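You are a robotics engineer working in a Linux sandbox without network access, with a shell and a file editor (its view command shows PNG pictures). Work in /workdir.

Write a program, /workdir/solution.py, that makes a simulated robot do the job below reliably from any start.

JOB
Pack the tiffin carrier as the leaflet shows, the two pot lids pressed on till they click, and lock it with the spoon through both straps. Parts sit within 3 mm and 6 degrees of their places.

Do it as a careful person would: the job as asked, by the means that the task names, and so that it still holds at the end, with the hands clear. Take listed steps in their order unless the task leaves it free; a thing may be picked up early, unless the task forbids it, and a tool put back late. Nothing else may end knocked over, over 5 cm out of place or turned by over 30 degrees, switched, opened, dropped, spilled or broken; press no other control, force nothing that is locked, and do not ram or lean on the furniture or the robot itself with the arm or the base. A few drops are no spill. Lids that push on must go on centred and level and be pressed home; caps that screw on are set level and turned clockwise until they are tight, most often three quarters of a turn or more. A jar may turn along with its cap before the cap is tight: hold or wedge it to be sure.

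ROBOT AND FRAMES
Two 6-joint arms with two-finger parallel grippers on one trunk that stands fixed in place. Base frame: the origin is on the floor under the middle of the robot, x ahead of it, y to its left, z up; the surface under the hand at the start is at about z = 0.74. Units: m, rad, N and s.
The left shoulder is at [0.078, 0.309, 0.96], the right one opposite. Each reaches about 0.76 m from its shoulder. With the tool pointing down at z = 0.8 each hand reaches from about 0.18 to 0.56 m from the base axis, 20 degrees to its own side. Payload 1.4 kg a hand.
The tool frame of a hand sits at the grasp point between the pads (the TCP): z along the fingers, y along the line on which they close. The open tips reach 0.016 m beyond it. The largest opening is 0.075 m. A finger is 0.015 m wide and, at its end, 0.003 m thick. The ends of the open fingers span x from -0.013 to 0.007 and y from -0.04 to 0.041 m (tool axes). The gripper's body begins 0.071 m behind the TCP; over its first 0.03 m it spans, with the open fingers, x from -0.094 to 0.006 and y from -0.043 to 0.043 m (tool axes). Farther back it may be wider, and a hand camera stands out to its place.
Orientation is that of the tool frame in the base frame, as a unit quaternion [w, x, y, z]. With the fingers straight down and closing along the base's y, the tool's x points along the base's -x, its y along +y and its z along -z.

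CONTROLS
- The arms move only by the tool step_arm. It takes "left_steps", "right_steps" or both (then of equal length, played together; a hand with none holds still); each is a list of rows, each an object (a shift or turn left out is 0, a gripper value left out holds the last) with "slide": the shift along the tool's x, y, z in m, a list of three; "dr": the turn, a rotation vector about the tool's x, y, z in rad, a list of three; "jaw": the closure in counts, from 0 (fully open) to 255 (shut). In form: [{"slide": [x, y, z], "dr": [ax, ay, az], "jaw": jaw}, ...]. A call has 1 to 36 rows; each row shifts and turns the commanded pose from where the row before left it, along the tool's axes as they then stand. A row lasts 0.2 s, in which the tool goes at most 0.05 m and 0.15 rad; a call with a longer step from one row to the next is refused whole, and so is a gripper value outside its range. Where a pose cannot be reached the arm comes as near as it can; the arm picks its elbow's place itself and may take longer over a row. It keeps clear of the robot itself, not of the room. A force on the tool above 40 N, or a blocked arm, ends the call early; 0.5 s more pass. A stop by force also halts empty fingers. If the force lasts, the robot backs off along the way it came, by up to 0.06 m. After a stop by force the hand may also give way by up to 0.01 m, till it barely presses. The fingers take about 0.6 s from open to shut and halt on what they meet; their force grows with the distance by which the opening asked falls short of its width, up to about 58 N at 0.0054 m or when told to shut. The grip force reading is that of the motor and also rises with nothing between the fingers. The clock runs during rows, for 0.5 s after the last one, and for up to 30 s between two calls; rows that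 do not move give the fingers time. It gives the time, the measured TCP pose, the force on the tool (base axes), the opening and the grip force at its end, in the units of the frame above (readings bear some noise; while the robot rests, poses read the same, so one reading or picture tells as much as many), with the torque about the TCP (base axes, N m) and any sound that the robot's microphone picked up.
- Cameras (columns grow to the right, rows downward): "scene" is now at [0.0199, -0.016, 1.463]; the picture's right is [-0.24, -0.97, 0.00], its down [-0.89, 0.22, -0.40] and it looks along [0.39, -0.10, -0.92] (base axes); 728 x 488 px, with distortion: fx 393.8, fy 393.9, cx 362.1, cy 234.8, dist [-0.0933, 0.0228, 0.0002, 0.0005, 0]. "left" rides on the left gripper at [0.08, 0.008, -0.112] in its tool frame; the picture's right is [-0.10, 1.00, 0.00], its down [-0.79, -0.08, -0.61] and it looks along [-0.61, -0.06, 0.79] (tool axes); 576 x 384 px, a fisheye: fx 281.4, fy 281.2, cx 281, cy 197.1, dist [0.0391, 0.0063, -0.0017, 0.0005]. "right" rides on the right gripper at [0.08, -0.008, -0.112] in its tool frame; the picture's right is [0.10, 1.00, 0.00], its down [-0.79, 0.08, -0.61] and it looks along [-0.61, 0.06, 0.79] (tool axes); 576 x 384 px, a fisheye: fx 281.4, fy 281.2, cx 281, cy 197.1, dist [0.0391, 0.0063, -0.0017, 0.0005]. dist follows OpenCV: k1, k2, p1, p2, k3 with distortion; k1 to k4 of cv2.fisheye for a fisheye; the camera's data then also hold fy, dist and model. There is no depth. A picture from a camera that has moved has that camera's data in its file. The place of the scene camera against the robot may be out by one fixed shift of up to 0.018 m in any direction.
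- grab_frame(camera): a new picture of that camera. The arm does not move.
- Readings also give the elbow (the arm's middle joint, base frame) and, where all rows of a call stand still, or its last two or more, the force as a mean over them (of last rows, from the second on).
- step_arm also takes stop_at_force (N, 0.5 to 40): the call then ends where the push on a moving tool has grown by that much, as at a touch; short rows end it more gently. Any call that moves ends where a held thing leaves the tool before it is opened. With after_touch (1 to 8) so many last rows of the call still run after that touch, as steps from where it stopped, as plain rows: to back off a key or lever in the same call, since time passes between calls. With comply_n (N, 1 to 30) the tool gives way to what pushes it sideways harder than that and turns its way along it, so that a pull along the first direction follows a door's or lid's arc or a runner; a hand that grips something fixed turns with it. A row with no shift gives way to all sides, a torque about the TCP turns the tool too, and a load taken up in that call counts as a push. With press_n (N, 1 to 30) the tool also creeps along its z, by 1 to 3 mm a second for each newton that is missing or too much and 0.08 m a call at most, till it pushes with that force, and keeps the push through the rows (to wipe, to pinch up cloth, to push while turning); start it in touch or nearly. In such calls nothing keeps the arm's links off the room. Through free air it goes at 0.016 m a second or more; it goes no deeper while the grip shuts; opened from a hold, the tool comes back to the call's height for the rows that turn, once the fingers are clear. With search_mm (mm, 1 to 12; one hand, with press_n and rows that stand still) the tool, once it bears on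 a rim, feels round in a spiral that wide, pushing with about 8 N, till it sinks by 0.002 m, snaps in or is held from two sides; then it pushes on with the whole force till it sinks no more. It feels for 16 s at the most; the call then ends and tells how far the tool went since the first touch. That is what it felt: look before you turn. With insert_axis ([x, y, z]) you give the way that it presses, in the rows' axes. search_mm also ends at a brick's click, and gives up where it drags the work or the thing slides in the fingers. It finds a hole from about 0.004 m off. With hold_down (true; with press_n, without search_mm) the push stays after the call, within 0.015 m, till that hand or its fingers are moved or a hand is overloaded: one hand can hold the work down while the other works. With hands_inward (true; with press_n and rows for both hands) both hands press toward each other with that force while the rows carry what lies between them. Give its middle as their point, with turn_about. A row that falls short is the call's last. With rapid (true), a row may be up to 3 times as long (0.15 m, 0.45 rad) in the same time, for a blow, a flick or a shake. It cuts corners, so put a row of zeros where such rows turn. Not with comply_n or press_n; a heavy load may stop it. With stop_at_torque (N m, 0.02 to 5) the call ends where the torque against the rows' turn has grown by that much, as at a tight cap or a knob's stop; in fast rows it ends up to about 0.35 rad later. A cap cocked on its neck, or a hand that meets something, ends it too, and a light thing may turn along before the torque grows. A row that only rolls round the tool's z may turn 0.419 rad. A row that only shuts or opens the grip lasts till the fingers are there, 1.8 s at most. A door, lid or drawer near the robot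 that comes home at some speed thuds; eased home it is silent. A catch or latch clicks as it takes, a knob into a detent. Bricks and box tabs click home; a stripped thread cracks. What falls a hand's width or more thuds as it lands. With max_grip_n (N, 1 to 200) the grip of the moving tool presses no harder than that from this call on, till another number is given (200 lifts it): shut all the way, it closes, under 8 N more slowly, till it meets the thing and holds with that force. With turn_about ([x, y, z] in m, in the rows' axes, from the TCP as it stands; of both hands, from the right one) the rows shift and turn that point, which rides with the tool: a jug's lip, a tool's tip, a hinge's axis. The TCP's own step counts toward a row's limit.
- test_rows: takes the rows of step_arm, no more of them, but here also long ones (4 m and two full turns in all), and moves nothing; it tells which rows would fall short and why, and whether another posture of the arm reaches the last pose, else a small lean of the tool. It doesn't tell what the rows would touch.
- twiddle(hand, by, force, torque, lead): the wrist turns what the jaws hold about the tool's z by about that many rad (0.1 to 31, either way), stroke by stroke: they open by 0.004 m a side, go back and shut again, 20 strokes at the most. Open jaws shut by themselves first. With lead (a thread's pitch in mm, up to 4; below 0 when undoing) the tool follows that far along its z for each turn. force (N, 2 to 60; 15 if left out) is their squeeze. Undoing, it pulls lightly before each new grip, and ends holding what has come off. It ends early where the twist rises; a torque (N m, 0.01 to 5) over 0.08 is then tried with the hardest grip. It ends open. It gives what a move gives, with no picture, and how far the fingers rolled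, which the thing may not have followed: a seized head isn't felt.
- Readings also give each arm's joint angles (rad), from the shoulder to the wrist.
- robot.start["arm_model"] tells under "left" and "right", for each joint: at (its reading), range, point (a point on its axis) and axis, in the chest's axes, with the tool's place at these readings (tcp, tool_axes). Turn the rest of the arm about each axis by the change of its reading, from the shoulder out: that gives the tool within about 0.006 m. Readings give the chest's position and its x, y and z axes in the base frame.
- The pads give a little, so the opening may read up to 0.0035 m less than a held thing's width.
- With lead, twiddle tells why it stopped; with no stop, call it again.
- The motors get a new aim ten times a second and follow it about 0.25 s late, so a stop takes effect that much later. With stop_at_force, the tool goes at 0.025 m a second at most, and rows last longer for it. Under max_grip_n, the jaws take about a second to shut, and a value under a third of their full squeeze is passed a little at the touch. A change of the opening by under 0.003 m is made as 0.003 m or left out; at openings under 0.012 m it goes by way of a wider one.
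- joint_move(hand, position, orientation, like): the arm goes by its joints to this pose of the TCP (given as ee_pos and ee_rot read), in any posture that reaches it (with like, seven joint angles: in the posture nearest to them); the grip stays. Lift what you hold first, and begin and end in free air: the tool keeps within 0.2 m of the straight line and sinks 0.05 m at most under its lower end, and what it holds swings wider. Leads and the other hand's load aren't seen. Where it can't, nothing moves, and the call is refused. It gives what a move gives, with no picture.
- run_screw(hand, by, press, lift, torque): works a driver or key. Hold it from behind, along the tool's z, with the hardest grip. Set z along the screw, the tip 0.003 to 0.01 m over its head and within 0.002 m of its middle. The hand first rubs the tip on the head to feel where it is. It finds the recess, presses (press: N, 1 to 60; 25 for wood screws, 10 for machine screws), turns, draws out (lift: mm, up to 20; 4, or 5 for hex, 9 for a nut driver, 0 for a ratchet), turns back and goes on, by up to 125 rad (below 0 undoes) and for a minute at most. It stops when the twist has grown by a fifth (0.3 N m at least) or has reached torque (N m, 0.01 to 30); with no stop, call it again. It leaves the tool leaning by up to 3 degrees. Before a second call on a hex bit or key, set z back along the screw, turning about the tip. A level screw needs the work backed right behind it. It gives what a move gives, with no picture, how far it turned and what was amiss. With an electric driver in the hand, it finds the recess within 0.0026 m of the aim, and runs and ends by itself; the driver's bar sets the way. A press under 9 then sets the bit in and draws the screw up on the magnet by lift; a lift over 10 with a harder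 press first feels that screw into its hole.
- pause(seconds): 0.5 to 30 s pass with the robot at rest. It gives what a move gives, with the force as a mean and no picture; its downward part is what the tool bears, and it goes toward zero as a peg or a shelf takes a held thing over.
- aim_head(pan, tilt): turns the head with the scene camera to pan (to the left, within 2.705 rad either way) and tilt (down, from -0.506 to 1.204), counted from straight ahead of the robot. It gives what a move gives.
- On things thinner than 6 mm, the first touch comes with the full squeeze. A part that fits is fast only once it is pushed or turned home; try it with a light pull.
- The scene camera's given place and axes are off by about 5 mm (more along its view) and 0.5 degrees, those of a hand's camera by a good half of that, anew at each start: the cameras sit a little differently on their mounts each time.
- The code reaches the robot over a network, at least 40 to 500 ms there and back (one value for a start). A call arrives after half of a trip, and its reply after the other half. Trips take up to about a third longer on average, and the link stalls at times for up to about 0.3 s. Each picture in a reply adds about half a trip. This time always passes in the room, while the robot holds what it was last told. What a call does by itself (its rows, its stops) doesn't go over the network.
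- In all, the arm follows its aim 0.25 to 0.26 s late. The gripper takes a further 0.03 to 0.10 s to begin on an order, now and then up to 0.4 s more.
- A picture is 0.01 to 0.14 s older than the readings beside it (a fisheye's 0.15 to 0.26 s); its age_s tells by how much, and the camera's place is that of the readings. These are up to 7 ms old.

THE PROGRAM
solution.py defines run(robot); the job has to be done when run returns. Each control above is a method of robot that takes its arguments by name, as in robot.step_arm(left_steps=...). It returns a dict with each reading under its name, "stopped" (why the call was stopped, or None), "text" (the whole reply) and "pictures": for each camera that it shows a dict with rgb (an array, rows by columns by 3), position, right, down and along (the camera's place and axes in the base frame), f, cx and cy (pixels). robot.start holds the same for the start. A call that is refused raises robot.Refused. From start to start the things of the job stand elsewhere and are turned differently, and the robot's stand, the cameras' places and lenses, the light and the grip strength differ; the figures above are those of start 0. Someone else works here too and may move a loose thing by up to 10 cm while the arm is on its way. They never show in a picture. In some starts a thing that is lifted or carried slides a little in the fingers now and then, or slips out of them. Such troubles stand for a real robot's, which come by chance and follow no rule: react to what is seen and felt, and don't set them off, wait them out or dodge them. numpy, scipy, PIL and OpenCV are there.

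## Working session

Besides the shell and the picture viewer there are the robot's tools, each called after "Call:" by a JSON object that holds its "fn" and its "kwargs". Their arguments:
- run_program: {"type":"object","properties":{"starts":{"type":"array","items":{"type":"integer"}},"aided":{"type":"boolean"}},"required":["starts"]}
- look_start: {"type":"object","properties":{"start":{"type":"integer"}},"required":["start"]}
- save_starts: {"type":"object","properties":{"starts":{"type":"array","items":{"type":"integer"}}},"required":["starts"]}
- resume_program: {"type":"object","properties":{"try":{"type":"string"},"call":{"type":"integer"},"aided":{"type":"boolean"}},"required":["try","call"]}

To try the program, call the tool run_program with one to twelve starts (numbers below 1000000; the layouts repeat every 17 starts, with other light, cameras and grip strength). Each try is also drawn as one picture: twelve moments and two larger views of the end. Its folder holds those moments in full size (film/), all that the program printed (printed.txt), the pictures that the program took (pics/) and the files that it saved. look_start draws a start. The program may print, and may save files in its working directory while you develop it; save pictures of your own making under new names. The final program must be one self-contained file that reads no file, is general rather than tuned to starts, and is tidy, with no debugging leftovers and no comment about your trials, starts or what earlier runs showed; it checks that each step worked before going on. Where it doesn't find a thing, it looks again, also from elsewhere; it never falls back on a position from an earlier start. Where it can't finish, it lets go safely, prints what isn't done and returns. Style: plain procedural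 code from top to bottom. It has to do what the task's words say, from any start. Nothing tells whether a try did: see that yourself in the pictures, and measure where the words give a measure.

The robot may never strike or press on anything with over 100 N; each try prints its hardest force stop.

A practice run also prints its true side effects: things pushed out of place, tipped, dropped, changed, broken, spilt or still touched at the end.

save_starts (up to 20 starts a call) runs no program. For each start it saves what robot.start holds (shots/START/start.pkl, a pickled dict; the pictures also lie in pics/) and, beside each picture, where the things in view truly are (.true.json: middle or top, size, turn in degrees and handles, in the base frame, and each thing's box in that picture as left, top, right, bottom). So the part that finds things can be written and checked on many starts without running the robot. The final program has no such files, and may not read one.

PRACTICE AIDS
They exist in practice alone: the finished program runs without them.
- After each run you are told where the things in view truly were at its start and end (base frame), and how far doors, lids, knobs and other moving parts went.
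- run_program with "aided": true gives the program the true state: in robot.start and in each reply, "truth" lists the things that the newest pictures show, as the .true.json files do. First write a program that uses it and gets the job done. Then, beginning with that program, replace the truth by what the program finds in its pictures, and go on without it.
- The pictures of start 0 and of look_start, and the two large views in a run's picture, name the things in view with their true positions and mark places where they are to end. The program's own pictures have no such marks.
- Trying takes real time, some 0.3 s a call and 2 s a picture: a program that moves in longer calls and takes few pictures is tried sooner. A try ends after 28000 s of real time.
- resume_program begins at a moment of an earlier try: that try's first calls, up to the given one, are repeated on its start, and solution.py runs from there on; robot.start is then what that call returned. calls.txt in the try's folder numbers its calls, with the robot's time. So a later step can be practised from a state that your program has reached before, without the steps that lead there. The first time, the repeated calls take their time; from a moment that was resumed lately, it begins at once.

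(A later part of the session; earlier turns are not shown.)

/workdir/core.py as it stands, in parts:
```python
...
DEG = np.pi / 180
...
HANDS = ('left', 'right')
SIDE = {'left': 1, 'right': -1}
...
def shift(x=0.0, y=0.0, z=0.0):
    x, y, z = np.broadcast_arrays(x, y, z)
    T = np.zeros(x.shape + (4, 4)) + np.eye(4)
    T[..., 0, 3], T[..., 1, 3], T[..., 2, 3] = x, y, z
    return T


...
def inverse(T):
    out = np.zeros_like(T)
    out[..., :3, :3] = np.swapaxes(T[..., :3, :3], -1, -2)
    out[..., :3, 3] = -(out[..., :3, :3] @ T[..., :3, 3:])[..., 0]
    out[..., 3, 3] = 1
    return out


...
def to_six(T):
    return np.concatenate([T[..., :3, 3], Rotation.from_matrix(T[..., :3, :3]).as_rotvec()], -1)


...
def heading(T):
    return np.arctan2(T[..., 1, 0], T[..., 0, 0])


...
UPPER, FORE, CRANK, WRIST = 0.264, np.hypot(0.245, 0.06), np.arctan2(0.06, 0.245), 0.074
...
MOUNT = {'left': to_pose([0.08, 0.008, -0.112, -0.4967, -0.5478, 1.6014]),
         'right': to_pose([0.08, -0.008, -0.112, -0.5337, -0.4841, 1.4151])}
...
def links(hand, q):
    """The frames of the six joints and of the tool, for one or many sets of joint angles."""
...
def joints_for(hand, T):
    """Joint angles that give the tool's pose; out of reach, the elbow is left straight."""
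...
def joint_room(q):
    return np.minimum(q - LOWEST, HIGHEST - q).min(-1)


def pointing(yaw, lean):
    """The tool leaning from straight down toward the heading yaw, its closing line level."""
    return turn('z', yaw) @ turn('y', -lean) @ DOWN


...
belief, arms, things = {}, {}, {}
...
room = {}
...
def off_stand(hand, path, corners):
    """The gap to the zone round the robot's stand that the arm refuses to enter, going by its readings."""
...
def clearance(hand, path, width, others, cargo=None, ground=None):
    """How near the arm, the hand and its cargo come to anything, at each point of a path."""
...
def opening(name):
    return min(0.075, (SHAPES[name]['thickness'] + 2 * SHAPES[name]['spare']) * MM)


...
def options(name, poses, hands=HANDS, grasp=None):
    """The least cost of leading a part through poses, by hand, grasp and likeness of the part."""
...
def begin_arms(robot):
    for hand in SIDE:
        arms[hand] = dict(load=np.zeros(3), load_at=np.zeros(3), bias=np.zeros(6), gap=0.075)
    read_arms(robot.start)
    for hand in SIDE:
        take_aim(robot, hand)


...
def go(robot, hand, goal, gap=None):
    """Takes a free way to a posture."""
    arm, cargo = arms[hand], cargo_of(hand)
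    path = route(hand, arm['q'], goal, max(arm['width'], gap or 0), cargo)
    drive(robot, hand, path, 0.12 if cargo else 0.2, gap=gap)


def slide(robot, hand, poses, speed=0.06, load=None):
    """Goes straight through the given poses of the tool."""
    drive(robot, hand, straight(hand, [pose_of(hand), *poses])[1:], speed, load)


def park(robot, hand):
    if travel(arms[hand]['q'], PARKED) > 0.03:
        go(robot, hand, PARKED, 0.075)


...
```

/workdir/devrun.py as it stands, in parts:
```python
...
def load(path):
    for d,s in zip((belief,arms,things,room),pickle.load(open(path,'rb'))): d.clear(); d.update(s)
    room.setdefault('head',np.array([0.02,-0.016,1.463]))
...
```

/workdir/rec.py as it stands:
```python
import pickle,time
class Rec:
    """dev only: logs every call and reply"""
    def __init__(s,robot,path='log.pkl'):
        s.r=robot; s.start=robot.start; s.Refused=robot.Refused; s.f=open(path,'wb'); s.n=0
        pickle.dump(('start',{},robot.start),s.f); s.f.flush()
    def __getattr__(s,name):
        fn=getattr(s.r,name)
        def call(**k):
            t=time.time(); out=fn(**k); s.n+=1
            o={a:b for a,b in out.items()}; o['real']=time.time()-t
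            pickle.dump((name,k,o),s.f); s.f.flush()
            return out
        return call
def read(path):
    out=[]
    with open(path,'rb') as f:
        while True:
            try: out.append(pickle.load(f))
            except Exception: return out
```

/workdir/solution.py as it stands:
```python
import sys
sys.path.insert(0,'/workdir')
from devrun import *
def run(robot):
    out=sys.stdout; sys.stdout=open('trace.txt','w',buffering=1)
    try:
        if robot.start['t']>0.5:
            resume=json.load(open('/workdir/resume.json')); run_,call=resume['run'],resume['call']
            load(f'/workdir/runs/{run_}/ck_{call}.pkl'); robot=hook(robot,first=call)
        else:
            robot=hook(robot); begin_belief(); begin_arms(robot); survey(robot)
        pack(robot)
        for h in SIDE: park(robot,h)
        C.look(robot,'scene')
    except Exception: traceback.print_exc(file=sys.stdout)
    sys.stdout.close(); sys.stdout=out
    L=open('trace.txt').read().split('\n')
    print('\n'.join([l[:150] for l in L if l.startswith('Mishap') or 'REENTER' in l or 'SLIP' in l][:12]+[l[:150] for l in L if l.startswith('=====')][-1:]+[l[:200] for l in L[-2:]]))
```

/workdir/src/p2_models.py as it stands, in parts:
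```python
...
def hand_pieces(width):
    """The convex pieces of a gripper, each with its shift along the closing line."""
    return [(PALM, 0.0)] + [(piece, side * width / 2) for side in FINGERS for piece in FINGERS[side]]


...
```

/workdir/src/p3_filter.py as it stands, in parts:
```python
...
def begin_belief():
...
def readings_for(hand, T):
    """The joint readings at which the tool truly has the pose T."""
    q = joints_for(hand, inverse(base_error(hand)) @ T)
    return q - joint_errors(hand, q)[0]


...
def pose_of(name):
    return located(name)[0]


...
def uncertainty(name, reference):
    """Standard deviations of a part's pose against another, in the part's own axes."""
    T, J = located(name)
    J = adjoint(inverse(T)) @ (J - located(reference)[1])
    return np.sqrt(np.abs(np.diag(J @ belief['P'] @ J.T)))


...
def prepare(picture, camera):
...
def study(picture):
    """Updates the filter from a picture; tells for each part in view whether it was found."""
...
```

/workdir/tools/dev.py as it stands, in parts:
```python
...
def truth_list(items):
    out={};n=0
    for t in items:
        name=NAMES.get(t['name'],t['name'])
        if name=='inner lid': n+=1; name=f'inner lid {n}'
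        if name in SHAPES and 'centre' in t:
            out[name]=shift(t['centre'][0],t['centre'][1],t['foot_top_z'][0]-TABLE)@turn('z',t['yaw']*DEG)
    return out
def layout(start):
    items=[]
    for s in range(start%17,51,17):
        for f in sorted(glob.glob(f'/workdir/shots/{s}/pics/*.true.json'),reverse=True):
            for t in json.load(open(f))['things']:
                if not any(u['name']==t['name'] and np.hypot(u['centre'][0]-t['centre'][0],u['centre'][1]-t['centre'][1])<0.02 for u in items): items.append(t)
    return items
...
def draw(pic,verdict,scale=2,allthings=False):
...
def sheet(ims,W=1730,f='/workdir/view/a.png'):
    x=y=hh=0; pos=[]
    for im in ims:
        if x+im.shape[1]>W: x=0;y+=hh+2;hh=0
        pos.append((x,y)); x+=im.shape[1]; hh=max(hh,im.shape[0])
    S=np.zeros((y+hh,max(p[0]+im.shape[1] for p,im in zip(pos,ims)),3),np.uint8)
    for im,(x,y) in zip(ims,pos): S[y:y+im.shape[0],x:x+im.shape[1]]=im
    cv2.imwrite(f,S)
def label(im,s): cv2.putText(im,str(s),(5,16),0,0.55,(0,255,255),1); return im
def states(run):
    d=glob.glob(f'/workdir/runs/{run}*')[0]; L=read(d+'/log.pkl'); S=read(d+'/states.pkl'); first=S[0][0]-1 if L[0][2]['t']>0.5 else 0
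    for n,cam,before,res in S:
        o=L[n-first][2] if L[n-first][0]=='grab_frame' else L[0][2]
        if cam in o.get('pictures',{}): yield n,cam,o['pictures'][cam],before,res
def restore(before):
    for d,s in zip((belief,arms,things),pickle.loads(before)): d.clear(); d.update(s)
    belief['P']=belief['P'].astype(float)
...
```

```bash
cd /workdir/tools; grep -A300 "^===== handle right 0.9" ../runs/023_start58/trace.txt | sed 's/bias \[[^]]*\] //; s/ +-\[.*//; s/ rows / /' | cut -c1-110 | sed -n 8,62p
```

```text
   m[664] t=1306 r 3 miss [-0 4 3 -7 -1 1] w 15.1 F [0.4 -0.8 2.5]
   p[665] right hane:0.92/1
   m[666] t=1309 r 7 miss [-2 1 -0 -0 0 -0] w 15.1 F [0.2 0.3 -1.7]
   m[667] t=1312 r 15 miss [3 -1 3 -3 -0 -1] w 15.1 F [1.0 -0.6 -2.7]
   p[668] right frae:0.79/1 hane:0.91/0
  in hand [ 0.   0.7  2.9 -0.6 -0.7  0.2] 0.0151
   m[669] t=1321 r 33 miss [1 -7 6 -5 1 5] w 15.1 F [-1.1 -1.6 -2.6]
   p[670] right topd:0.98/0 hane:0.66/3 frae:0.96/0
  aligned[670] handle @frame 0,245: [0.1 -0.9 1.3 0.3 0.4 -0.6]
   m[671] t=1323 r 5 miss [-2 -3 2 3 1 7] w 15.1 F [3.2 2.3 3.8]
   p[672] right topd:0.95/1 hane:0.77/1 frae:0.98/0
  step[672] handle @frame 0,231: [1.7 -0.4 0.6 0.6 -0.1 0.1]
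   m[673] t=1325 r 3 miss [-2 0 -0 3 0 -0] w 15.1 F [1.4 0.4 0.8]
   p[674] right topd:0.97/1 hane:0.68/0 frae:0.90/2
  aligned[674] handle @frame 0,231: [0.5 -0.1 0.6 0.7 0.1 0.7]
   m[675] t=1327 r 4 miss [-0 -2 0 -0 -0 -4] w 15.1 F [-1.0 -0.9 -0.3]
   p[676] right topd:0.95/0 hane:0.80/0 frae:0.90/0
  step[676] handle @frame 0,220: [-0.2 0.1 1.6 0.5 -1.4 0.1]
   m[677] t=1329 r 4 miss [-2 0 1 2 -3 -2] w 15.1 F [1.8 2.3 0.3]
   p[678] right topd:0.92/0 hane:0.76/0 frae:0.87/1
  aligned[678] handle @frame 0,220: [0.9 -0.0 -0.0 -0.0 -0.4 -0.7]
 == checkpoint handle_hover at call 678
   m[679] t=1331 r 5 miss [1 -13 6 -4 2 0] w 15.1 F [2.2 1.4 3.7]
   p[680] right topd:0.95/0 hane:0.70/1 frae:0.90/2
  step[680] handle @frame 0,207: [0.8 0.3 1.9 0.3 0.3 -1.0]
   m[681] t=1332 r 3 miss [-1 -13 -1 3 2 0] w 15.1 F [-1.2 -0.4 1.3]
   p[682] right topd:0.98/0 hane:0.71/0 frae:0.86/0
  step[682] handle @frame 0,207: [0.8 0.7 2.4 0.5 0.4 -0.3]
  BLOCKED[682] handle @frame 0,207: [0.8 0.7 2.4 0.5 0.4 -0.3]
   m[683] t=1335 r 7 miss [2 -9 17 -13 1 -1] w 15.1 F [-1.8 -2.0 -1.5]
   p[684] right topd:0.97/2 hane:0.82/0 frae:0.90/1
  aligned[684] handle @frame 0,220: [0.6 1.0 -0.8 0.4 0.8 -0.4]
 == checkpoint handle_hover at call 684
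   m[685] t=1337 r 4 miss [-3 -14 1 -3 2 -1] w 15.1 F [0.6 0.7 4.5]
   p[686] right topd:0.92/3 hane:0.70/0 frae:0.96/1
  step[686] handle @frame 0,207: [-1.4 -0.0 2.8 0.4 -0.2 -0.4]
   m[687] t=1338 r 3 miss [-0 -12 -6 2 0 3] w 15.1 F [-3.9 -2.1 2.7]
   p[688] right topd:0.88/0 hane:0.72/0 frae:0.95/0
  step[688] handle @frame 0,207: [-1.4 0.0 2.7 0.4 -0.5 -0.5]
  BLOCKED[688] handle @frame 0,207: [-1.4 0.0 2.7 0.4 -0.5 -0.5]
   m[689] t=1341 r 7 miss [-1 -1 3 -3 -2 0] w 15.1 F [-1.2 -0.8 -1.7]
   p[690] right topd:0.92/1 hane:0.78/0 frae:0.87/2
   m[691] t=1342 r 3 miss [1 -10 6 -5 2 -6] w 15.1 F [1.6 1.2 -0.4]
   p[692] right topd:0.92/0 hane:0.75/0 frae:0.88/0
  aligned[692] handle @frame 0,220: [-0.1 -0.5 2.3 0.1 0.4 0.1]
 == checkpoint handle_hover at call 692
   m[693] t=1344 r 5 miss [-1 -8 -7 10 2 -6] w 15.1 F [1.5 2.1 5.4]
   p[694] right topd:0.90/0 hane:0.80/0 frae:0.89/1
  step[694] handle @frame 0,207: [1.6 0.7 3.4 0.2 0.5 -0.6]
   m[695] t=1346 r 3 miss [-0 -18 -0 6 4 3] w 15.1 F [-1.8 -1.4 2.8]
   p[696] right topd:0.93/0 hane:0.77/0 frae:0.87/2
  step[696] handle @frame 0,207: [1.6 1.0 3.5 0.2 0.5 0.4]
  BLOCKED[696] handle @frame 0,207: [1.6 1.0 3.5 0.2 0.5 0.4]
   m[697] t=1348 r 7 miss [0 -2 11 -9 1 3] w 15.1 F [-2.3 -3.0 -1.9]
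   p[698] right topd:0.93/1 hane:0.82/0 frae:0.83/0
```

```bash
cd /workdir/tools; ls ../runs/023_start58 | grep -v ck_; grep -E "^  left\[" ../runs/023_start58/trace.txt | grep -v @table | cut -c1-110 | awk 'NR%2==0'; grep -E "step\[.*handle @frame 0,207" ../runs/023_start*/trace.txt | cut -c12-130 | awk 'NR<12 || NR>24'; grep -B2 -A8 "Mishap with the handle" ../runs/023_start58/trace.txt | cut -c1-130;  tail -22 ../runs/023_start58/trace.txt | grep line
```

```text
calls.txt
film
film.png
log.pkl
ov
pics
printed.txt
solution.py
states.pkl
trace.txt
  left[164] rice tier @frame 0,4: [-1.5 -0.1 0.9 -0.3 0.5 0.5] +-[0.2 0.2 0.3 0.1 0.2]
  left[191] inner lid 1 @rice  0,28: [-0.2 -1.2 -1.5 -0.2 -1.9 0.0] +-[0.2 0.3 0.8 0.6 0.6]
  left[262] curry tier @rice  0,45: [-0.3 -0.6 0.2 -0.1 0.0 -0.3] +-[0.2 0.2 0.2 0.1 0.1]
  left[300] inner lid 2 @curry 0,28: [0.3 0.6 -0.4 -0.7 0.1 -0.0] +-[0.1 0.2 0.3 0.2 0.2]
  left[334] chapati tier @curry 0,45: [1.3 -0.4 1.0 -0.3 0.2 -0.8] +-[0.2 0.2 0.3 0.1 0.1]
  left[366] inner lid 3 @chapa 0,28: [1.5 0.8 0.6 -0.4 0.4 -0.0] +-[0.1 0.4 0.2 0.2 0.1]
  left[438] empty tier @chapa 0,45: [0.9 -1.6 0.9 0.2 -0.2 -0.2] +-[0.3 0.3 0.4 0.1 0.1]
  left[492] red pot @empty 0,9: [0.2 0.1 -0.6 0.1 -0.3 -0.0] +-[0.2 0.4 0.9 0.5 0.5]
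  left[543] green pot @empty 0,9: [-1.0 0.8 -2.4 -0.6 0.8 -0.0] +-[0.2 0.4 0.8 0.5 0.5]
  left[595] red lid @red p 0,19: [-0.9 -2.0 -3.4 0.1 -0.0 -0.0] +-[0.2 0.3 0.9 0.6 0.6]
  left[629] green lid @green 0,19: [-0.4 0.2 -0.7 -0.5 -0.1 0.0] +-[0.2 0.3 0.9 0.6 0.7]
  left[656] top lid @empty 0,44: [-1.0 0.6 0.8 0.1 -0.1 -0.0] +-[0.2 0.1 0.3 0.1 0.2]
_start56/trace.txt:  step[719] handle @frame 0,207: [0.8 0.1 1.7 0.4 -0.1 0.6] +-[0.3 0.2 0.8 0.2 0.4]
_start58/trace.txt:  step[680] handle @frame 0,207: [0.8 0.3 1.9 0.3 0.3 -1.0] +-[0.2 0.2 0.8 0.2 0.4]
_start58/trace.txt:  step[682] handle @frame 0,207: [0.8 0.7 2.4 0.5 0.4 -0.3] +-[0.3 0.2 0.8 0.2 0.4]
_start58/trace.txt:  step[686] handle @frame 0,207: [-1.4 -0.0 2.8 0.4 -0.2 -0.4] +-[0.3 0.2 0.9 0.2 0.4]
_start58/trace.txt:  step[688] handle @frame 0,207: [-1.4 0.0 2.7 0.4 -0.5 -0.5] +-[0.2 0.2 0.8 0.2 0.4]
_start58/trace.txt:  step[694] handle @frame 0,207: [1.6 0.7 3.4 0.2 0.5 -0.6] +-[0.2 0.2 0.8 0.2 0.4]
_start58/trace.txt:  step[696] handle @frame 0,207: [1.6 1.0 3.5 0.2 0.5 0.4] +-[0.2 0.2 0.8 0.2 0.4]
_start58/trace.txt:  step[714] handle @frame 0,207: [0.9 -1.7 5.1 -0.3 0.2 -0.0] +-[0.2 0.2 0.8 0.2 0.4]
_start58/trace.txt:  step[716] handle @frame 0,207: [0.6 -1.6 4.7 -0.2 0.1 0.0] +-[0.2 0.2 0.8 0.2 0.4]
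_start58/trace.txt:  step[758] handle @frame 0,207: [-0.9 -0.3 2.8 0.5 0.8 -0.3] +-[0.2 0.2 0.9 0.2 0.4]
_start58/trace.txt:  step[760] handle @frame 0,207: [-1.0 -0.2 2.9 0.5 0.6 0.2] +-[0.2 0.2 0.9 0.2 0.4]
   p[762] right topd:0.92/0 hane:0.74/0 frae:0.88/0
   m[763] t=1415 r rows 13 miss [-1 1 1 -2 -0 1] bias [2 5 -8 5 1 0] w 15.1 F [-2.5 -1.5 -1.8]
Mishap with the handle: the handle does not go in.
   m[764] t=1419 r rows 19 miss [0 -5 13 -220 -0 3] bias [2 4 -8 6 1 0] w 15.1 F [-3.9 -2.4 -4.0]
   p[765] scene topd:0.87/1 hane:0.81/3 frae:0.88/1
Traceback (most recent call last):
  File "/workdir/core.py", line 2001, in pack
    carry(robot, name, way)
    ~~~~~^^^^^^^^^^^^^^^^^^
  File "/workdir/core.py", line 1915, in carry
    put(robot, hand, name, leg['way'], leg['end'])
  File "solution.py", line 12, in run
  File "/workdir/core.py", line 2007, in pack
  File "/workdir/core.py", line 1946, in recover
  File "/workdir/core.py", line 1931, in set_aside
  File "/workdir/core.py", line 1855, in put
  File "/workdir/core.py", line 1340, in go
  File "/workdir/core.py", line 1075, in route
```

```bash
cd /workdir/tools; python -c "
import cv2
im=cv2.imread('../runs/023_start58/film.png')[600:]
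cv2.imwrite('../view/a.png',cv2.resize(im,None,fx=1.3,fy=1.3,interpolation=cv2.INTER_CUBIC))"
```

```text
(no output)
```

View /workdir/view/a.png

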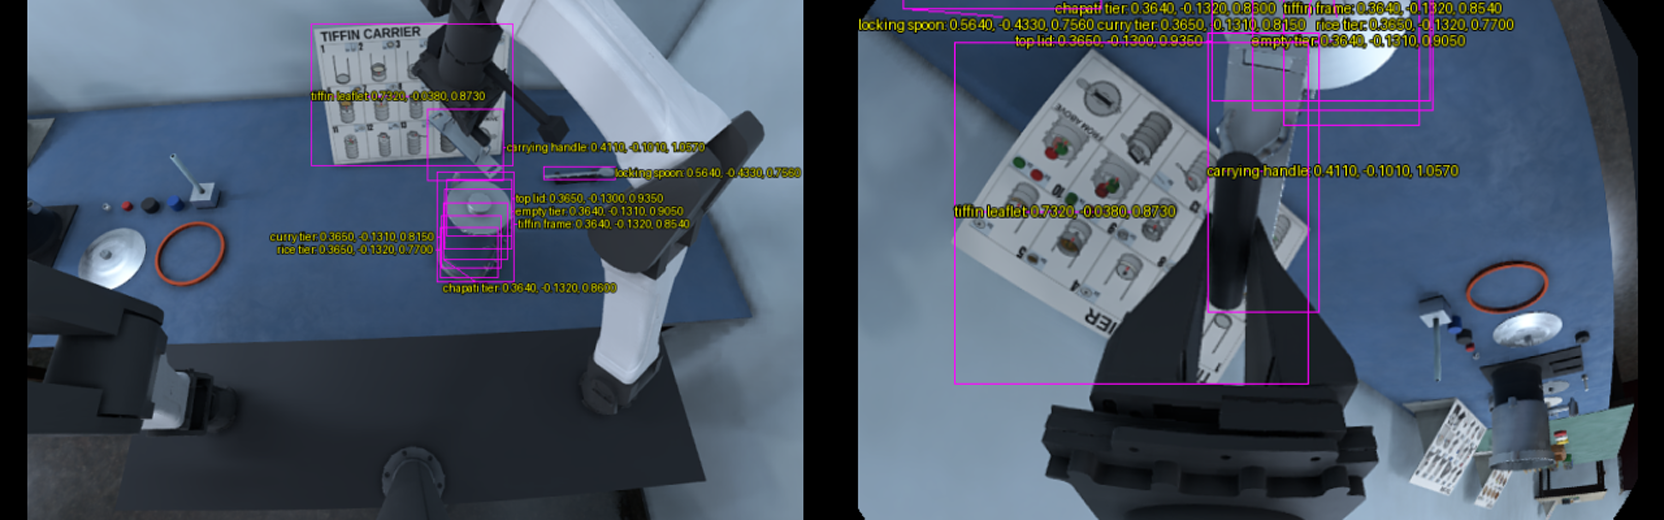

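```bash
cd /workdir/tools; grep -E "REENTER|SLIP" ../runs/023_start*/trace.txt | cut -c18-110; grep -A14 "^===== red pot" ../runs/023_start54/trace.txt | sed 's/bias \[[^]]*\] //; s/ +-\[.*//; s/ rows / /' | cut -c1-130 | grep -v "^ *File\|^    "
```

```text
52/trace.txt:  REENTER[16] red pot right moved [-435 -355] turned 0
52/trace.txt:  REENTER[19] red pot left moved [435 356] turned -0
54/trace.txt:  REENTER[10] red pot right moved [-377 -511] turned -0
54/trace.txt:  REENTER[16] red pot right moved [2 13] turned -0
54/trace.txt:  REENTER[19] red pot left moved [-1 26] turned 0
54/trace.txt:  REENTER[21] red pot left moved [374 473] turned 0
54/trace.txt:  REENTER[36] inner lid 1 scene moved [73 -43] turned -0
54/trace.txt:   SLIP rice tier 52 67 [-3.1  2.4 -3.1  1.4  2.4 -0.9]
54/trace.txt:   SLIP empty tier 57 79 [-0.5  0.6  0.1  0.1 -0.2  2.2]
56/trace.txt:  REENTER[10] red pot right moved [3 -17] turned 0
56/trace.txt:  REENTER[12] red pot right moved [0 7] turned 0
56/trace.txt:  REENTER[12] red lid right moved [3 14] turned -0
56/trace.txt:  REENTER[16] red lid right moved [-424 -372] turned 0
56/trace.txt:  REENTER[16] red pot right moved [411 360] turned -0
56/trace.txt:  REENTER[35] inner lid 1 scene moved [-75 33] turned -0
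56/trace.txt:   SLIP red lid 28 42 [-0.3  0.2  0.4 -1.7  9.  -0.3]
56/trace.txt:   SLIP spoon 7 18 [ 3.5 -1.1  8.7 -0.1 11.8  1.2]
58/trace.txt:  REENTER[10] red lid right moved [28 473] turned -0
58/trace.txt:  REENTER[14] red lid right moved [-29 -474] turned 0
58/trace.txt:  REENTER[198] curry tier scene moved [62 72] turned -4
64/trace.txt:  REENTER[259] inner lid 2 scene moved [-84 49] turned 0
===== red pot left 1.2 lean 24 [-3.7  0.  30.2] table [240.  40.]
   m[370] t=826 r 31 miss [14 -4 8 1 4 5] w 74.9 F [0.7 0.7 -1.7]
   m[371] t=834 l 32 miss [3 8 3 3 3 -0] w 49.0 F [-7.2 -2.9 0.4]
   p[372] left redt!:0.24/1 gret!:0.12/19
Mishap with the red pot: the red pot is not where it was.
Traceback (most recent call last):
core.Trouble: the red pot is not where it was
```

View /workdir/runs/023_start54/film.png

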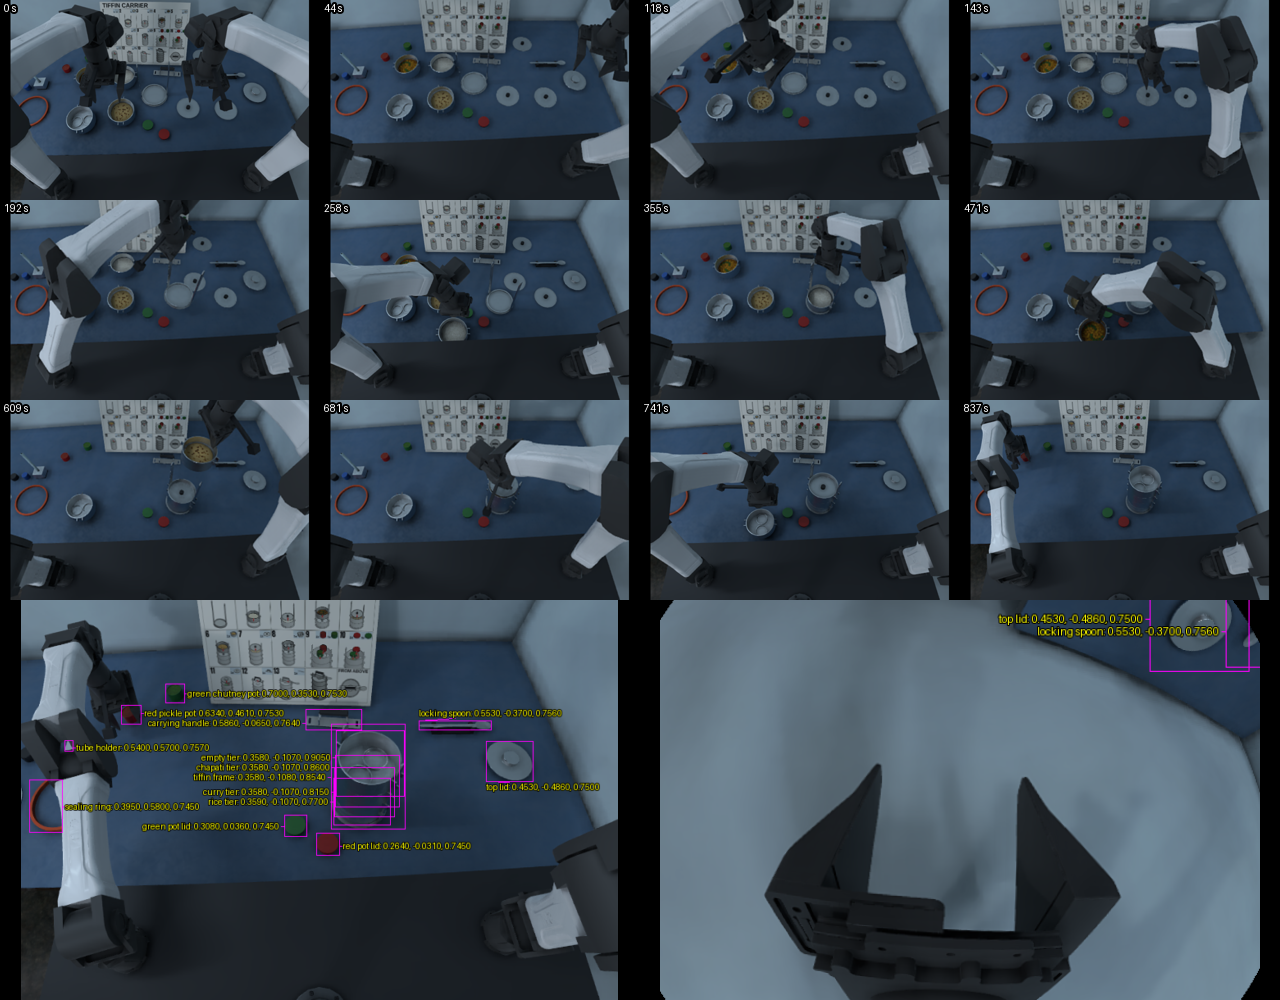

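```bash
cd /workdir/tools; cat c3.py; python - <<'E'
from dev import *
ims=[]
for n,cam,pic,before,res in states('023_start54'):
    if n in (10,16,19,21,23,25,27,372):
        restore(before); p=prepare(pic,cam)
        print(n,cam,[(k,(pose_of(k)[:3,3]*1e3).round(0),(uncertainty(k,cam if cam!='scene' else 'table')[:3]*1e3).round(1)) for k in ('red pot','green pot') if k in things], arms['left']['q'])
    if n in (372,21):
        v=study(p); ims.append(label(draw(p,v,1.5),n))
sheet(ims)
E
```

```text
from dev import *
def report(tr):
    out=[]
    for n in SHAPES:
        if n not in things: out.append(f'{n}:MISSING'); continue
        T=pose_of(n); c=[k for k in tr if k[:9]==n[:9]]; k=min(c,key=lambda k:np.linalg.norm(T[:2,3]-tr[k][:2,3]))
        d=np.linalg.norm(T[:2,3]-tr[k][:2,3]); dy=wrap(heading(T)-heading(tr[k]),SHAPES[n].get('period',1e-9))/DEG
        if d>0.025 or abs(dy)>4: out.append(f'{n}:{d*1e3:.0f}mm,{dy:.0f}deg')
    return out
for s in eval(sys.argv[1]):
    begin_belief(); arms.clear(); tr=truth_list(layout(s)); pics=[]; ims=[]
    def no(offers):
        global bad
        bad=[]
        for w,n,T,f in offers:
            d=min(np.linalg.norm(T[:2,3]-tr[k][:2,3]) for k in tr if k[:9]==n[:9])
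            if f and d>0.03 and w>0.5 and not any(np.linalg.norm(T[:2,3]-v[:2,3])<0.04 for v in tr.values()): bad.append(f'{n}@{T[0,3]:.2f},{T[1,3]:.2f}:{w:.2f}')
    C.note_offers=no; en=enter
    def en2(p,n,T): ent.append(n[:3]+n[-1]); en(p,n,T)
    C.enter=en2
    for p in survey_pictures(f'0*_start{s}' if len(sys.argv)<3 else f'{sys.argv[2]}_start{s}'):
        t0=time.time(); ent=[]
        if p['camera']!='scene': study_fingers(p)
        v=study(p); add_hues(p); search(p,v,[n for n in SHAPES if n not in things or n in v])
        print(s,p['camera'],f'{time.time()-t0:.1f}s','bad',[n for n in v if not v[n]['good']],'new',*ent,'|',*report(tr),'| false',*bad)
        im=p['rgb'][:,:,::-1].copy(); im[(p['table']>0)]//=4; im[p['clear']==0]=(60,0,60); ims.append(cv2.resize(im,(576,384)))
    sheet(ims,1740)
10 right [('red pot', array([646., 457., 740.]), array([43.5, 28. , 39.6])), ('green pot', array([712., 348., 740.]), array([39.5, 30. , 37.6]))] [-1.46 -0.38  1.77  1.24  1.56 -0.  ]
16 right [('red pot', array([269., -45., 740.]), array([2.7, 3.1, 1.7])), ('green pot', array([712., 355., 740.]), array([4. , 4.3, 5. ]))] [-1.46 -0.39  1.77  1.24  1.56 -0.  ]
19 left [('red pot', array([271., -32., 740.]), array([29.5, 21.2, 19. ])), ('green pot', array([712., 355., 740.]), array([23.7, 29.9, 27.4]))] [-0.49  0.05  1.47  1.51  1.52 -0.73]
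21 left [('red pot', array([268.,  -7., 740.]), array([4.8, 3.8, 3.1])), ('green pot', array([709., 357., 740.]), array([3.9, 5.1, 4.8]))] [-0.13 -0.07  1.62  1.46  1.63  0.24]
23 left [('red pot', array([641., 466., 740.]), array([3.4, 3.8, 4.7])), ('green pot', array([707., 357., 740.]), array([3.3, 4. , 5.1]))] [0.23 0.48 0.92 1.46 1.62 0.25]
25 left [('red pot', array([640., 466., 740.]), array([3.6, 4.2, 3.3])), ('green pot', array([706., 357., 740.]), array([3.3, 4.4, 3.5]))] [0.74 0.23 1.27 1.49 1.59 0.07]
27 scene [('red pot', array([640., 466., 740.]), array([3.3, 2.8, 0.2])), ('green pot', array([706., 357., 740.]), array([2.9, 3. , 0.2]))] [-1.45 -0.38  1.76  1.24  1.57 -0.01]
372 left [('red pot', array([638., 468., 739.]), array([1.5, 2.2, 1.5])), ('green pot', array([704., 359., 739.]), array([1.6, 2.3, 1.7]))] [-0.26  1.21  0.55  0.89  1.64  0.09]
```

View /workdir/view/a.png

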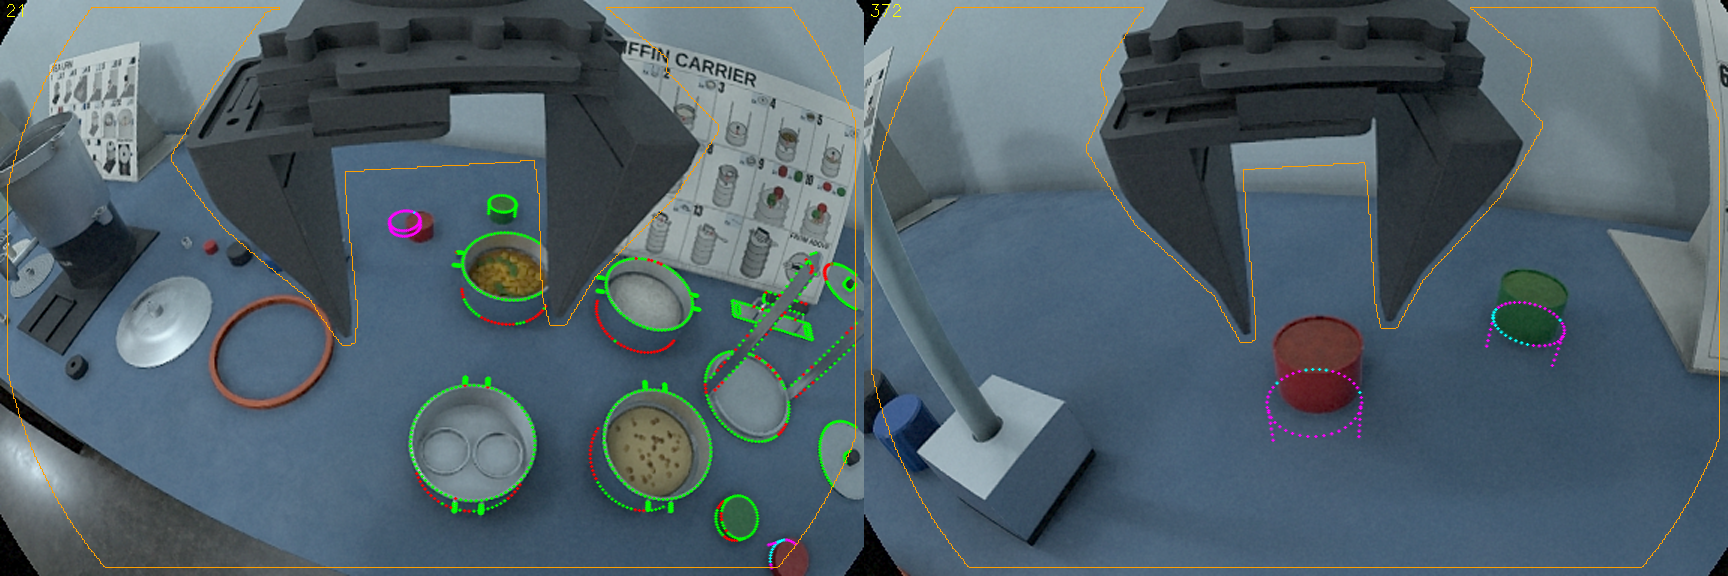

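```bash
cd /workdir/tools; python - <<'E'
from dev import *
np.set_printoptions(precision=4)
L=read(glob.glob('/workdir/runs/023_start54')[0]+'/log.pkl')
for i in range(371,len(L)):
    k,a,o=L[i][:3]
    print(i,k,list(o.keys())[:4] if k=='grab_frame' else '',o.get('t'),o.get('left_ee_pos'),o.get('left_joint angles'),o.get('left_force'),o.get('stopped'))
    if k=='grab_frame': p=o['pictures']['left']; print(p['position'],p.get('age_s'),o['text'][:300]); q=np.delete(L[i-1][2]['left_joint angles'],2); print((links('left',q)[6]@MOUNT['left'])[:3,3])
# drift between the last move and the picture, against elbow bend
rows=[]
for r in glob.glob('/workdir/runs/023_start*'):
    L=read(r+'/log.pkl'); last=None
    for k,a,o in [l[:3] for l in L]:
        if k=='step_arm': last=o
        elif k=='grab_frame' and last and a['camera']!='scene':
            h=a['camera']; q=np.delete(last[h+'_joint angles'],2); T=links(h,q)[6]@MOUNT[h]
            rows.append((q[2]-CRANK,np.linalg.norm(T[:3,3]-o['pictures'][h]['position'])*1e3))
rows=np.array(rows)
for lo,hi in ((0,.4),(.4,.5),(.5,.6),(.6,.7),(.7,.9),(.9,1.2),(1.2,3)):
    m=(rows[:,0]>lo)&(rows[:,0]<=hi)
    if m.any(): print(lo,hi,m.sum(),np.percentile(rows[m,1],[50,90,100]).round(1))
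E
```

```text
371 step_arm  833.5 [0.6299, 0.4621, 0.8333] [-0.264, 1.208, 0.0, 0.553, 0.892, 1.641, 0.086] [-7.2, -2.9, 0.4] None
372 grab_frame ['stopped', 'text', 'taken', 'pictures'] None None None None None
[0.5127 0.4243 0.8947] 0.248 taken
[0.5127 0.4236 0.8946]
373 step_arm  836.2 [0.6021, 0.4552, 0.7993] [-0.265, 1.271, 0.0, 0.534, 0.997, 1.641, 0.086] [1.3, 1.1, -0.5] stopped in row 8 (left hand): the force on the tool passed its limit at 40 N (the readings are from after the stop); the commanded pose is now the measured one
374 joint_move  837.2 [0.5986, 0.4538, 0.7896] [-0.264, 1.292, 0.0, 0.525, 1.004, 1.641, 0.086] [8.2, 2.4, -1.0] None
0 0.4 22 [0.8 1.5 3.2]
0.4 0.5 227 [0.9 1.3 1.7]
0.5 0.6 26 [0.7 1.3 1.8]
0.6 0.7 36 [0.7 1.2 1.5]
0.7 0.9 146 [0.5 1.  1.4]
0.9 1.2 384 [0.5 0.9 1.5]
1.2 3 1163 [0.5 0.9 1.8]
```

```bash
cd /workdir/tools; cat s6.py; grep "checkpoint errand" ../runs/023_start52/trace.txt | tail -9 | head -2; cat > n1.py <<'E'
from dev import *
import devrun
ck=sys.argv[1]; devrun.load(ck)
for name in sys.argv[2:]:
    print(name,pose_of(name)[:3,3]*1e3)
    o=options(name,shift(z=np.array([0.06,0]))@pose_of(name))
    for hi,h in enumerate(HANDS):
        out=[]
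        corners=np.vstack([piece['corners']+(0,aside,0) for piece,aside in hand_pieces(opening(name))])
        for g,tool in enumerate(o['tools']):
            for i,way in enumerate(o['ways']):
                k=readings_for(h,way@tool)
                if joint_room(k).min()>0.0:
                    out.append((clearance(h,k,opening(name),o['others']).min()*1e3,off_stand(h,k,corners).min()*1e3,joint_room(k).min(),-32+8*g,heading(way[0])/DEG,*k[1]))
        out.sort(reverse=True)
        for r in out[:5]: print(' ',h,np.array(r).round(2))
E
python n1.py ../runs/023_start52/ck_$(grep "checkpoint errand" ../runs/023_start52/trace.txt | tail -8 | head -1 | awk '{print $NF}').pkl "red lid" "green lid"; python - <<'E'
from dev import *
for s in range(17):
    t=truth_list(layout(s)); print(s,' '.join(f"{n[:3]}{n[-1]}({T[0,3]:.3f},{T[1,3]:.2f})" for n,T in t.items() if T[0,3]<0.26 or np.hypot(T[0,3]-.06,abs(T[1,3])-.3)>0.56 or n=='spoon'))
E
```

```text
"""spoon plans per layout"""
import sys; sys.path.insert(0,'/workdir')
from devrun import *
for lay in eval(sys.argv[1]):
    begin_belief(); set_arms=__import__('dev').set_arms; set_arms(pickle.load(open(f'/workdir/shots/{lay}/start.pkl','rb')))
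    room.update(ground=TABLE+0.04,wall=-0.66); truth_init(lay)
    if 'spoon' not in things: print(lay,'no spoon'); continue
    for h in SIDE: arms[h].update(q=PARKED)
    for k in range(6):
        e=siting()
        if e is None: break
        set_thing(e[0],'table',e[1][-1]['pose'],0.001)
    for name,way in WAYS.items():
        if name!='spoon': set_thing(name,way[-1]['reference'],way[-1]['pose'],0.001)
    S=pose_of('spoon'); F=pose_of('frame')
    print(lay,'spoon',(S[:2,3]*1e3).round(),round(heading(S)/DEG),'frame',(F[:2,3]*1e3).round(),round(heading(F)/DEG),end=' | ')
    for rolls in ((0,),(-8,8)):
        SHAPES['spoon']['rolls']=rolls
        picks=options('spoon',shift(z=np.array([rise_of('spoon'),0]))@S); puts=options('spoon',poses_of(WAYS['spoon']),('right',))
        b=best_leg(picks,puts); p=best_leg(picks,picks); q=best_leg(puts,puts)
        f=lambda b: '-' if b['cost']==np.inf else f"{b['hand'][0]}{b['cost']:.1f}/{np.arctan2(-b['grasp'][0,2],-b['grasp'][2,2])/DEG:.0f}{'f' if b['grasp'][1,1]>0 else 'b'}"
        print('direct',f(b),'pick',f(p),'put',f(q),end=' | ')
    print(flush=True)
 == checkpoint errand at call 430
 == checkpoint errand at call 455
red lid [201.6 -10.2 739.5]
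  left [ -3.2  -3.2   0.2 -24.  -50.    1.1   1.1   1.1   1.2   1.4   0.1]
  left [ -5.9  -2.6   0.2 -24.  -40.    1.1   1.1   1.2   1.2   1.4   0.3]
  left [ -8.8  -7.7   0.3 -24.  -30.    1.1   1.1   1.3   1.1   1.3   0.4]
  left [ -9.9  -9.9   0.1 -24.  -60.    1.2   1.1   1.1   1.2   1.5   0. ]
  left [ -9.9  -9.9   0.4 -16.  -50.    1.1   1.    1.4   1.    1.5   0.2]
  right [  1.8   1.8   0.5 -32.  -50.    0.7   0.6   2.3   0.2   1.    1.6]
  right [  0.3   0.3   0.2 -32.  -60.    0.7   0.5   2.5  -0.    1.    1.8]
  right [ -6.5  -0.7   0.1 -32.   60.    1.1   1.1   1.2   1.3   1.6   0.1]
  right [ -7.    1.4   0.7 -32.  -40.    0.7   0.7   2.2   0.4   1.    1.4]
  right [ -7.7  -7.7   0.  -32.  -70.    0.7   0.5   2.6  -0.2   1.1   2. ]
green lid [ 198.7 -172.1  739.4]
  left [-10.1 -10.1   0.1 -32.   50.    1.1   0.9   1.6   0.3   1.    1.9]
  left [-10.2 -10.2   0.1 -24.   50.    1.1   0.9   1.5   0.5   1.2   1.9]
  left [-11.5 -11.5   0.3 -24.   40.    1.1   1.    1.4   0.6   1.1   1.8]
  left [-12.8 -12.8   0.5 -24.   30.    1.1   1.1   1.2   0.8   1.1   1.6]
  left [-13.9 -10.    0.3 -32.   40.    1.1   1.    1.4   0.5   1.    1.7]
  right [  4.9   4.9   0.5 -32.   30.    0.7   0.8   2.    0.9   1.5   0.1]
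  right [  2.6   2.6   0.5 -32.   40.    0.7   0.8   2.    0.9   1.6   0. ]
  right [  0.2   0.2   0.5 -32.   50.    0.8   0.8   2.    0.9   1.6  -0. ]
  right [ -1.8  -1.8   0.5 -32.  -50.    0.1   0.5   2.5   0.4   1.1   0.9]
  right [ -2.   -2.    0.6 -32.  -40.    0.1   0.6   2.4   0.5   1.2   0.8]
0 inn1(0.256,-0.26) redt(0.668,0.29) spon(0.534,-0.48) gred(0.220,0.04) redd(0.197,-0.04)
1 redt(0.632,0.33) spon(0.501,-0.39) gred(0.193,-0.18) redd(0.197,-0.02)
2 spon(0.580,-0.39)
3 inn3(0.698,-0.27) gret(0.700,0.35) redt(0.634,0.46) hane(0.586,-0.07) spon(0.553,-0.37)
4 gret(0.653,0.27) redt(0.746,0.33) spon(0.595,-0.41) gred(0.253,-0.05)
5 ricr(0.601,0.06) redt(0.711,0.23) spon(0.582,-0.45)
6 redt(0.618,0.43) spon(0.514,-0.36)
7 inn3(0.706,-0.37) spon(0.564,-0.43) gred(0.240,-0.07)
8 spon(0.529,-0.47) gred(0.232,-0.11) redd(0.249,-0.32)
9 gret(0.224,0.11) redt(0.649,0.17) spon(0.535,-0.50) gred(0.244,-0.01) redd(0.197,-0.14)
10 inn1(0.254,-0.24) char(0.259,0.09) spon(0.516,-0.32) redd(0.212,-0.02)
11 spon(0.558,-0.46) gred(0.220,-0.07) redd(0.218,-0.15)
12 inn1(0.248,-0.33) gret(0.197,0.21) spon(0.526,-0.50) gred(0.231,-0.44)
13 curr(0.720,0.17) redt(0.637,0.32) spon(0.597,-0.46)
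14 inn3(0.546,0.01) gret(0.626,0.33) redt(0.651,0.52) spon(0.556,-0.32) gred(0.237,0.01) redd(0.190,-0.06)
15 spon(0.624,-0.44) gred(0.241,-0.38) redd(0.211,-0.21)
16 gret(0.658,0.30) spon(0.569,-0.46)
```

```bash
cd /workdir; grep -l test_rows tools/*.py runs/*/solution.py 2>/dev/null | head; ls tools; grep -h -i "out of reach\|too near\|robot itself" runs/*/trace.txt runs/*/printed.txt 2>/dev/null | cut -c1-260 | sort | uniq | head -8; cat rec.py
```

```text
runs/016_start23/solution.py
__pycache__
b1.py
b2.py
c1.py
c2.py
c3.py
c4.py
cal0.py
cal1.py
cal12.py
cal2.py
cal3.py
d1.py
d2.py
dev.py
ed.py
exp_move1.py
exp_servo.py
f1.py
f2.py
f3.py
f4.py
f5.py
f6.py
f7.py
f8.py
fake.py
fing.py
kin.py
lf.py
lf2.py
m1.py
m2.py
m3.py
m4.py
m5.py
mont.py
n1.py
ov.py
rect.py
rect2.py
rect3.py
replay.py
s1.py
s2.py
s3.py
s4.py
s5.py
s6.py
s7.py
s8.py
servo0.py
sol_dev.py
sol_truth.py
stack.py
t1.py
t2.py
t3.py
t4.py
t5.py
t6.py
tab.py
tab2.py
tr.sh
vis0.py
z1.py
z2.py
    raise Trouble(f'the {hand} hand was stopped: {reply["stopped"] or "out of reach"}')
   m[441] t=840 l rows 4 miss [1 -7 -10 21 0 1] bias [-1 -3 2 -2 -1 -0] w 3.5 F [0.9 -0.7 0.1] left hand out of reach, approached as far as the arm can: row 2 (row 2: the arm would meet the robot's body; short by 0.004 m and 0.0 rad)
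   m[455] t=870 r rows 8 miss [-1 -35 -62 95 -5 2] bias [3 1 -6 5 3 2] w 19.6 F [-0.5 -1.5 1.4] right hand out of reach, approached as far as the arm can: row 1 (row 1: the arm would meet the robot's body; short by 0.005 m and 0.017 rad)
   m[461] t=877 r rows 11 miss [-1 -78 -87 157 -2 11] bias [2 1 -4 4 2 1] w 19.6 F [1.0 0.0 0.0] right hand out of reach, approached as far as the arm can: row 6 (row 6: the arm would meet the robot's body; short by 0.009 m and 0.0 rad)
   m[474] t=897 r rows 29 miss [215 -853 179 636 -58 4] bias [1 1 -2 2 1 1] w 19.8 F [0.2 0.9 2.1] right hand out of reach, approached as far as the arm can: row 8 (row 8: the arm would meet the robot's body; short by 0.012 m and 0.052 rad)
   m[480] t=906 r rows 4 miss [246 -1230 150 1063 -42 42] bias [1 0 -2 2 1 1] w 19.8 F [2.1 0.8 3.5] right hand out of reach, approached as far as the arm can: row 2 (row 2: the arm would meet the robot's body; short by 0.005 m and 0.0 rad)
   m[481] t=907 r rows 4 miss [384 -1428 5 1404 -0 170] bias [1 0 -2 2 1 1] w 19.8 F [-0.7 0.7 1.9] right hand out of reach, approached as far as the arm can: row 1 (row 1: the arm would meet the robot's body; short by 0.042 m and 0.017 rad)
   m[487] t=921 r rows 5 miss [254 -1050 517 546 -24 92] bias [1 0 -1 1 1 0] w 19.8 F [-0.5 2.0 2.4] right hand out of reach, approached as far as the arm can: row 3 (row 3: the arm would meet the robot's body; short by 0.011 m and 0.0 rad)
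import pickle,time
class Rec:
    """dev only: logs every call and reply"""
    def __init__(s,robot,path='log.pkl'):
        s.r=robot; s.start=robot.start; s.Refused=robot.Refused; s.f=open(path,'wb'); s.n=0
        pickle.dump(('start',{},robot.start),s.f); s.f.flush()
    def __getattr__(s,name):
        fn=getattr(s.r,name)
        def call(**k):
            t=time.time(); out=fn(**k); s.n+=1
            o={a:b for a,b in out.items()}; o['real']=time.time()-t
            pickle.dump((name,k,o),s.f); s.f.flush()
            return out
        return call
def read(path):
    out=[]
    with open(path,'rb') as f:
        while True:
            try: out.append(pickle.load(f))
            except Exception: return out
```

```bash
cd /workdir; cat runs/016_start23/solution.py; head -c 1500 runs/016_start23/printed.txt; ls runs/016_start23; cat tools/b2.py | head -40
```

```text
import sys
sys.path.insert(0,'/workdir')
from devrun import *
def run(robot):
    begin_belief(); begin_arms(robot)
    room.update(ground=0.98, wall=-0.63, clutter=np.zeros((0, 4)))
    for hand in SIDE: slide(robot, hand, [shift(z=max(0.01, 1.06 - pose_of(hand)[2, 3])) @ pose_of(hand)], 0.15)
    for hand in SIDE: park(robot, hand)
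    go(robot,'right',readings_for('right',shift(0.33,-0.2,1.0)@pointing(0.3,0)))
    out=[]
    def probe(T,d):
        A=links('right',arms['right']['aim'])[6]
        rows=[]
        for G in [T]+[shift(*(np.array(d)*(i+1)))@T for i in range(34)]:
            s=to_six(inverse(A)@G); rows.append(dict(slide=s[:3].tolist(),dr=s[3:].tolist())); A=G
        r=robot.test_rows(right_steps=rows)
        out.append((T,d,r)); return r
    for y in (-0.2,-0.1,0,0.1,0.17):
        for z in (0.76,0.82,0.88):
            for yaw in (0,0.8,1.4,2.2):
                probe(shift(0.29,y,z)@pointing(yaw,0.15),(-0.005,0,0))
    pickle.dump(out,open('probe.pkl','wb'))
    print(out[0][2]); print(out[-2][2]['text'])
{'stopped': None, 'text': "right hand would fall short: row 5, 6, 7, 8, 9, 10, 11, 12, 13, 14, 15, 16, 17, 18, 19, 20, 21, 22, 23, 24, 25, 26, 27, 28, 29, 30, 31, 32, 33, 34, 35 (row 5: the arm would meet the robot's body; short by 0.005 m and 0.0 rad; no clear posture reaches the last pose from here)", 'right hand would fall short': "row 5, 6, 7, 8, 9, 10, 11, 12, 13, 14, 15, 16, 17, 18, 19, 20, 21, 22, 23, 24, 25, 26, 27, 28, 29, 30, 31, 32, 33, 34, 35 (row 5: the arm would meet the robot's body; short by 0.005 m and 0.0 rad; no clear posture reaches the last pose from here)", 'pictures': {}}
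right hand would fall short: row 1, 2, 3, 4, 5, 6, 7, 8, 9, 10 (row 1: joint 4 at its end (1 is at the shoulder); short by 0.033 m and 0.087 rad; another posture of the arm reaches the last pose)
calls.txt
film
film.png
pics
printed.txt
probe.pkl
solution.py
from dev import *
import collections,re
for run in sys.argv[1:]:
    L=read(glob.glob(f'/workdir/runs/{run}*')[0]+'/log.pkl')
    keys=collections.Counter(k for n,a,o in L for k in o); print({k:v for k,v in keys.items() if not k.startswith(('left_','right_'))})
    for i,(n,a,o) in enumerate(L):
        for k in o:
            if 'reach' in k or 'short' in k or 'sound' in k or 'hear' in k: print(i,k,str(o[k])[:150])
```

```bash
cd /workdir; cat > solution.py <<'E'
import sys
sys.path.insert(0,'/workdir')
from devrun import *
def run(robot):
    begin_belief(); begin_arms(robot)
    room.update(ground=0.98, wall=-0.63, clutter=np.zeros((0, 4)))
    for hand in SIDE: slide(robot, hand, [shift(z=max(0.01, 1.06 - pose_of(hand)[2, 3])) @ pose_of(hand)], 0.15)
    for hand in SIDE: park(robot, hand)
    go(robot,'right',readings_for('right',shift(0.33,-0.15,1.0)@pointing(0.3,0)),0.055)
    out=[]
    corners=np.vstack([piece['corners']+(0,aside,0) for piece,aside in hand_pieces(0.055)])
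    for z in (0.745,0.81):
        for y in (-0.04,):
            for yaw in (-50,-25,0,25,50,75,100,125):
                for lean in (-48,-40,-32,-24,-12,0,16,32):
                    xs=np.arange(0.35,0.1,-0.002); Ts=shift(xs,y,z)@pointing(yaw*DEG,lean*DEG); qs=joints_for('right',Ts)
                    g=off_stand('right',qs,corners); i=max(0,np.argmax(g<0)-12)
                    if joint_room(qs[i:i+20]).min()<0.02: continue
                    A=links('right',arms['right']['aim'])[6]; rows=[]
                    for G in [Ts[max(0,i-20)]]+list(Ts[i:i+34]):
                        s=to_six(inverse(A)@G); rows.append(dict(slide=s[:3].tolist(),dr=s[3:].tolist())); A=G
                    r=robot.test_rows(right_steps=rows); out.append((Ts[i:i+34],yaw,lean,r['text']))
    pickle.dump(out,open('probe.pkl','wb')); print(len(out))
E
```

```text
(no output)
```

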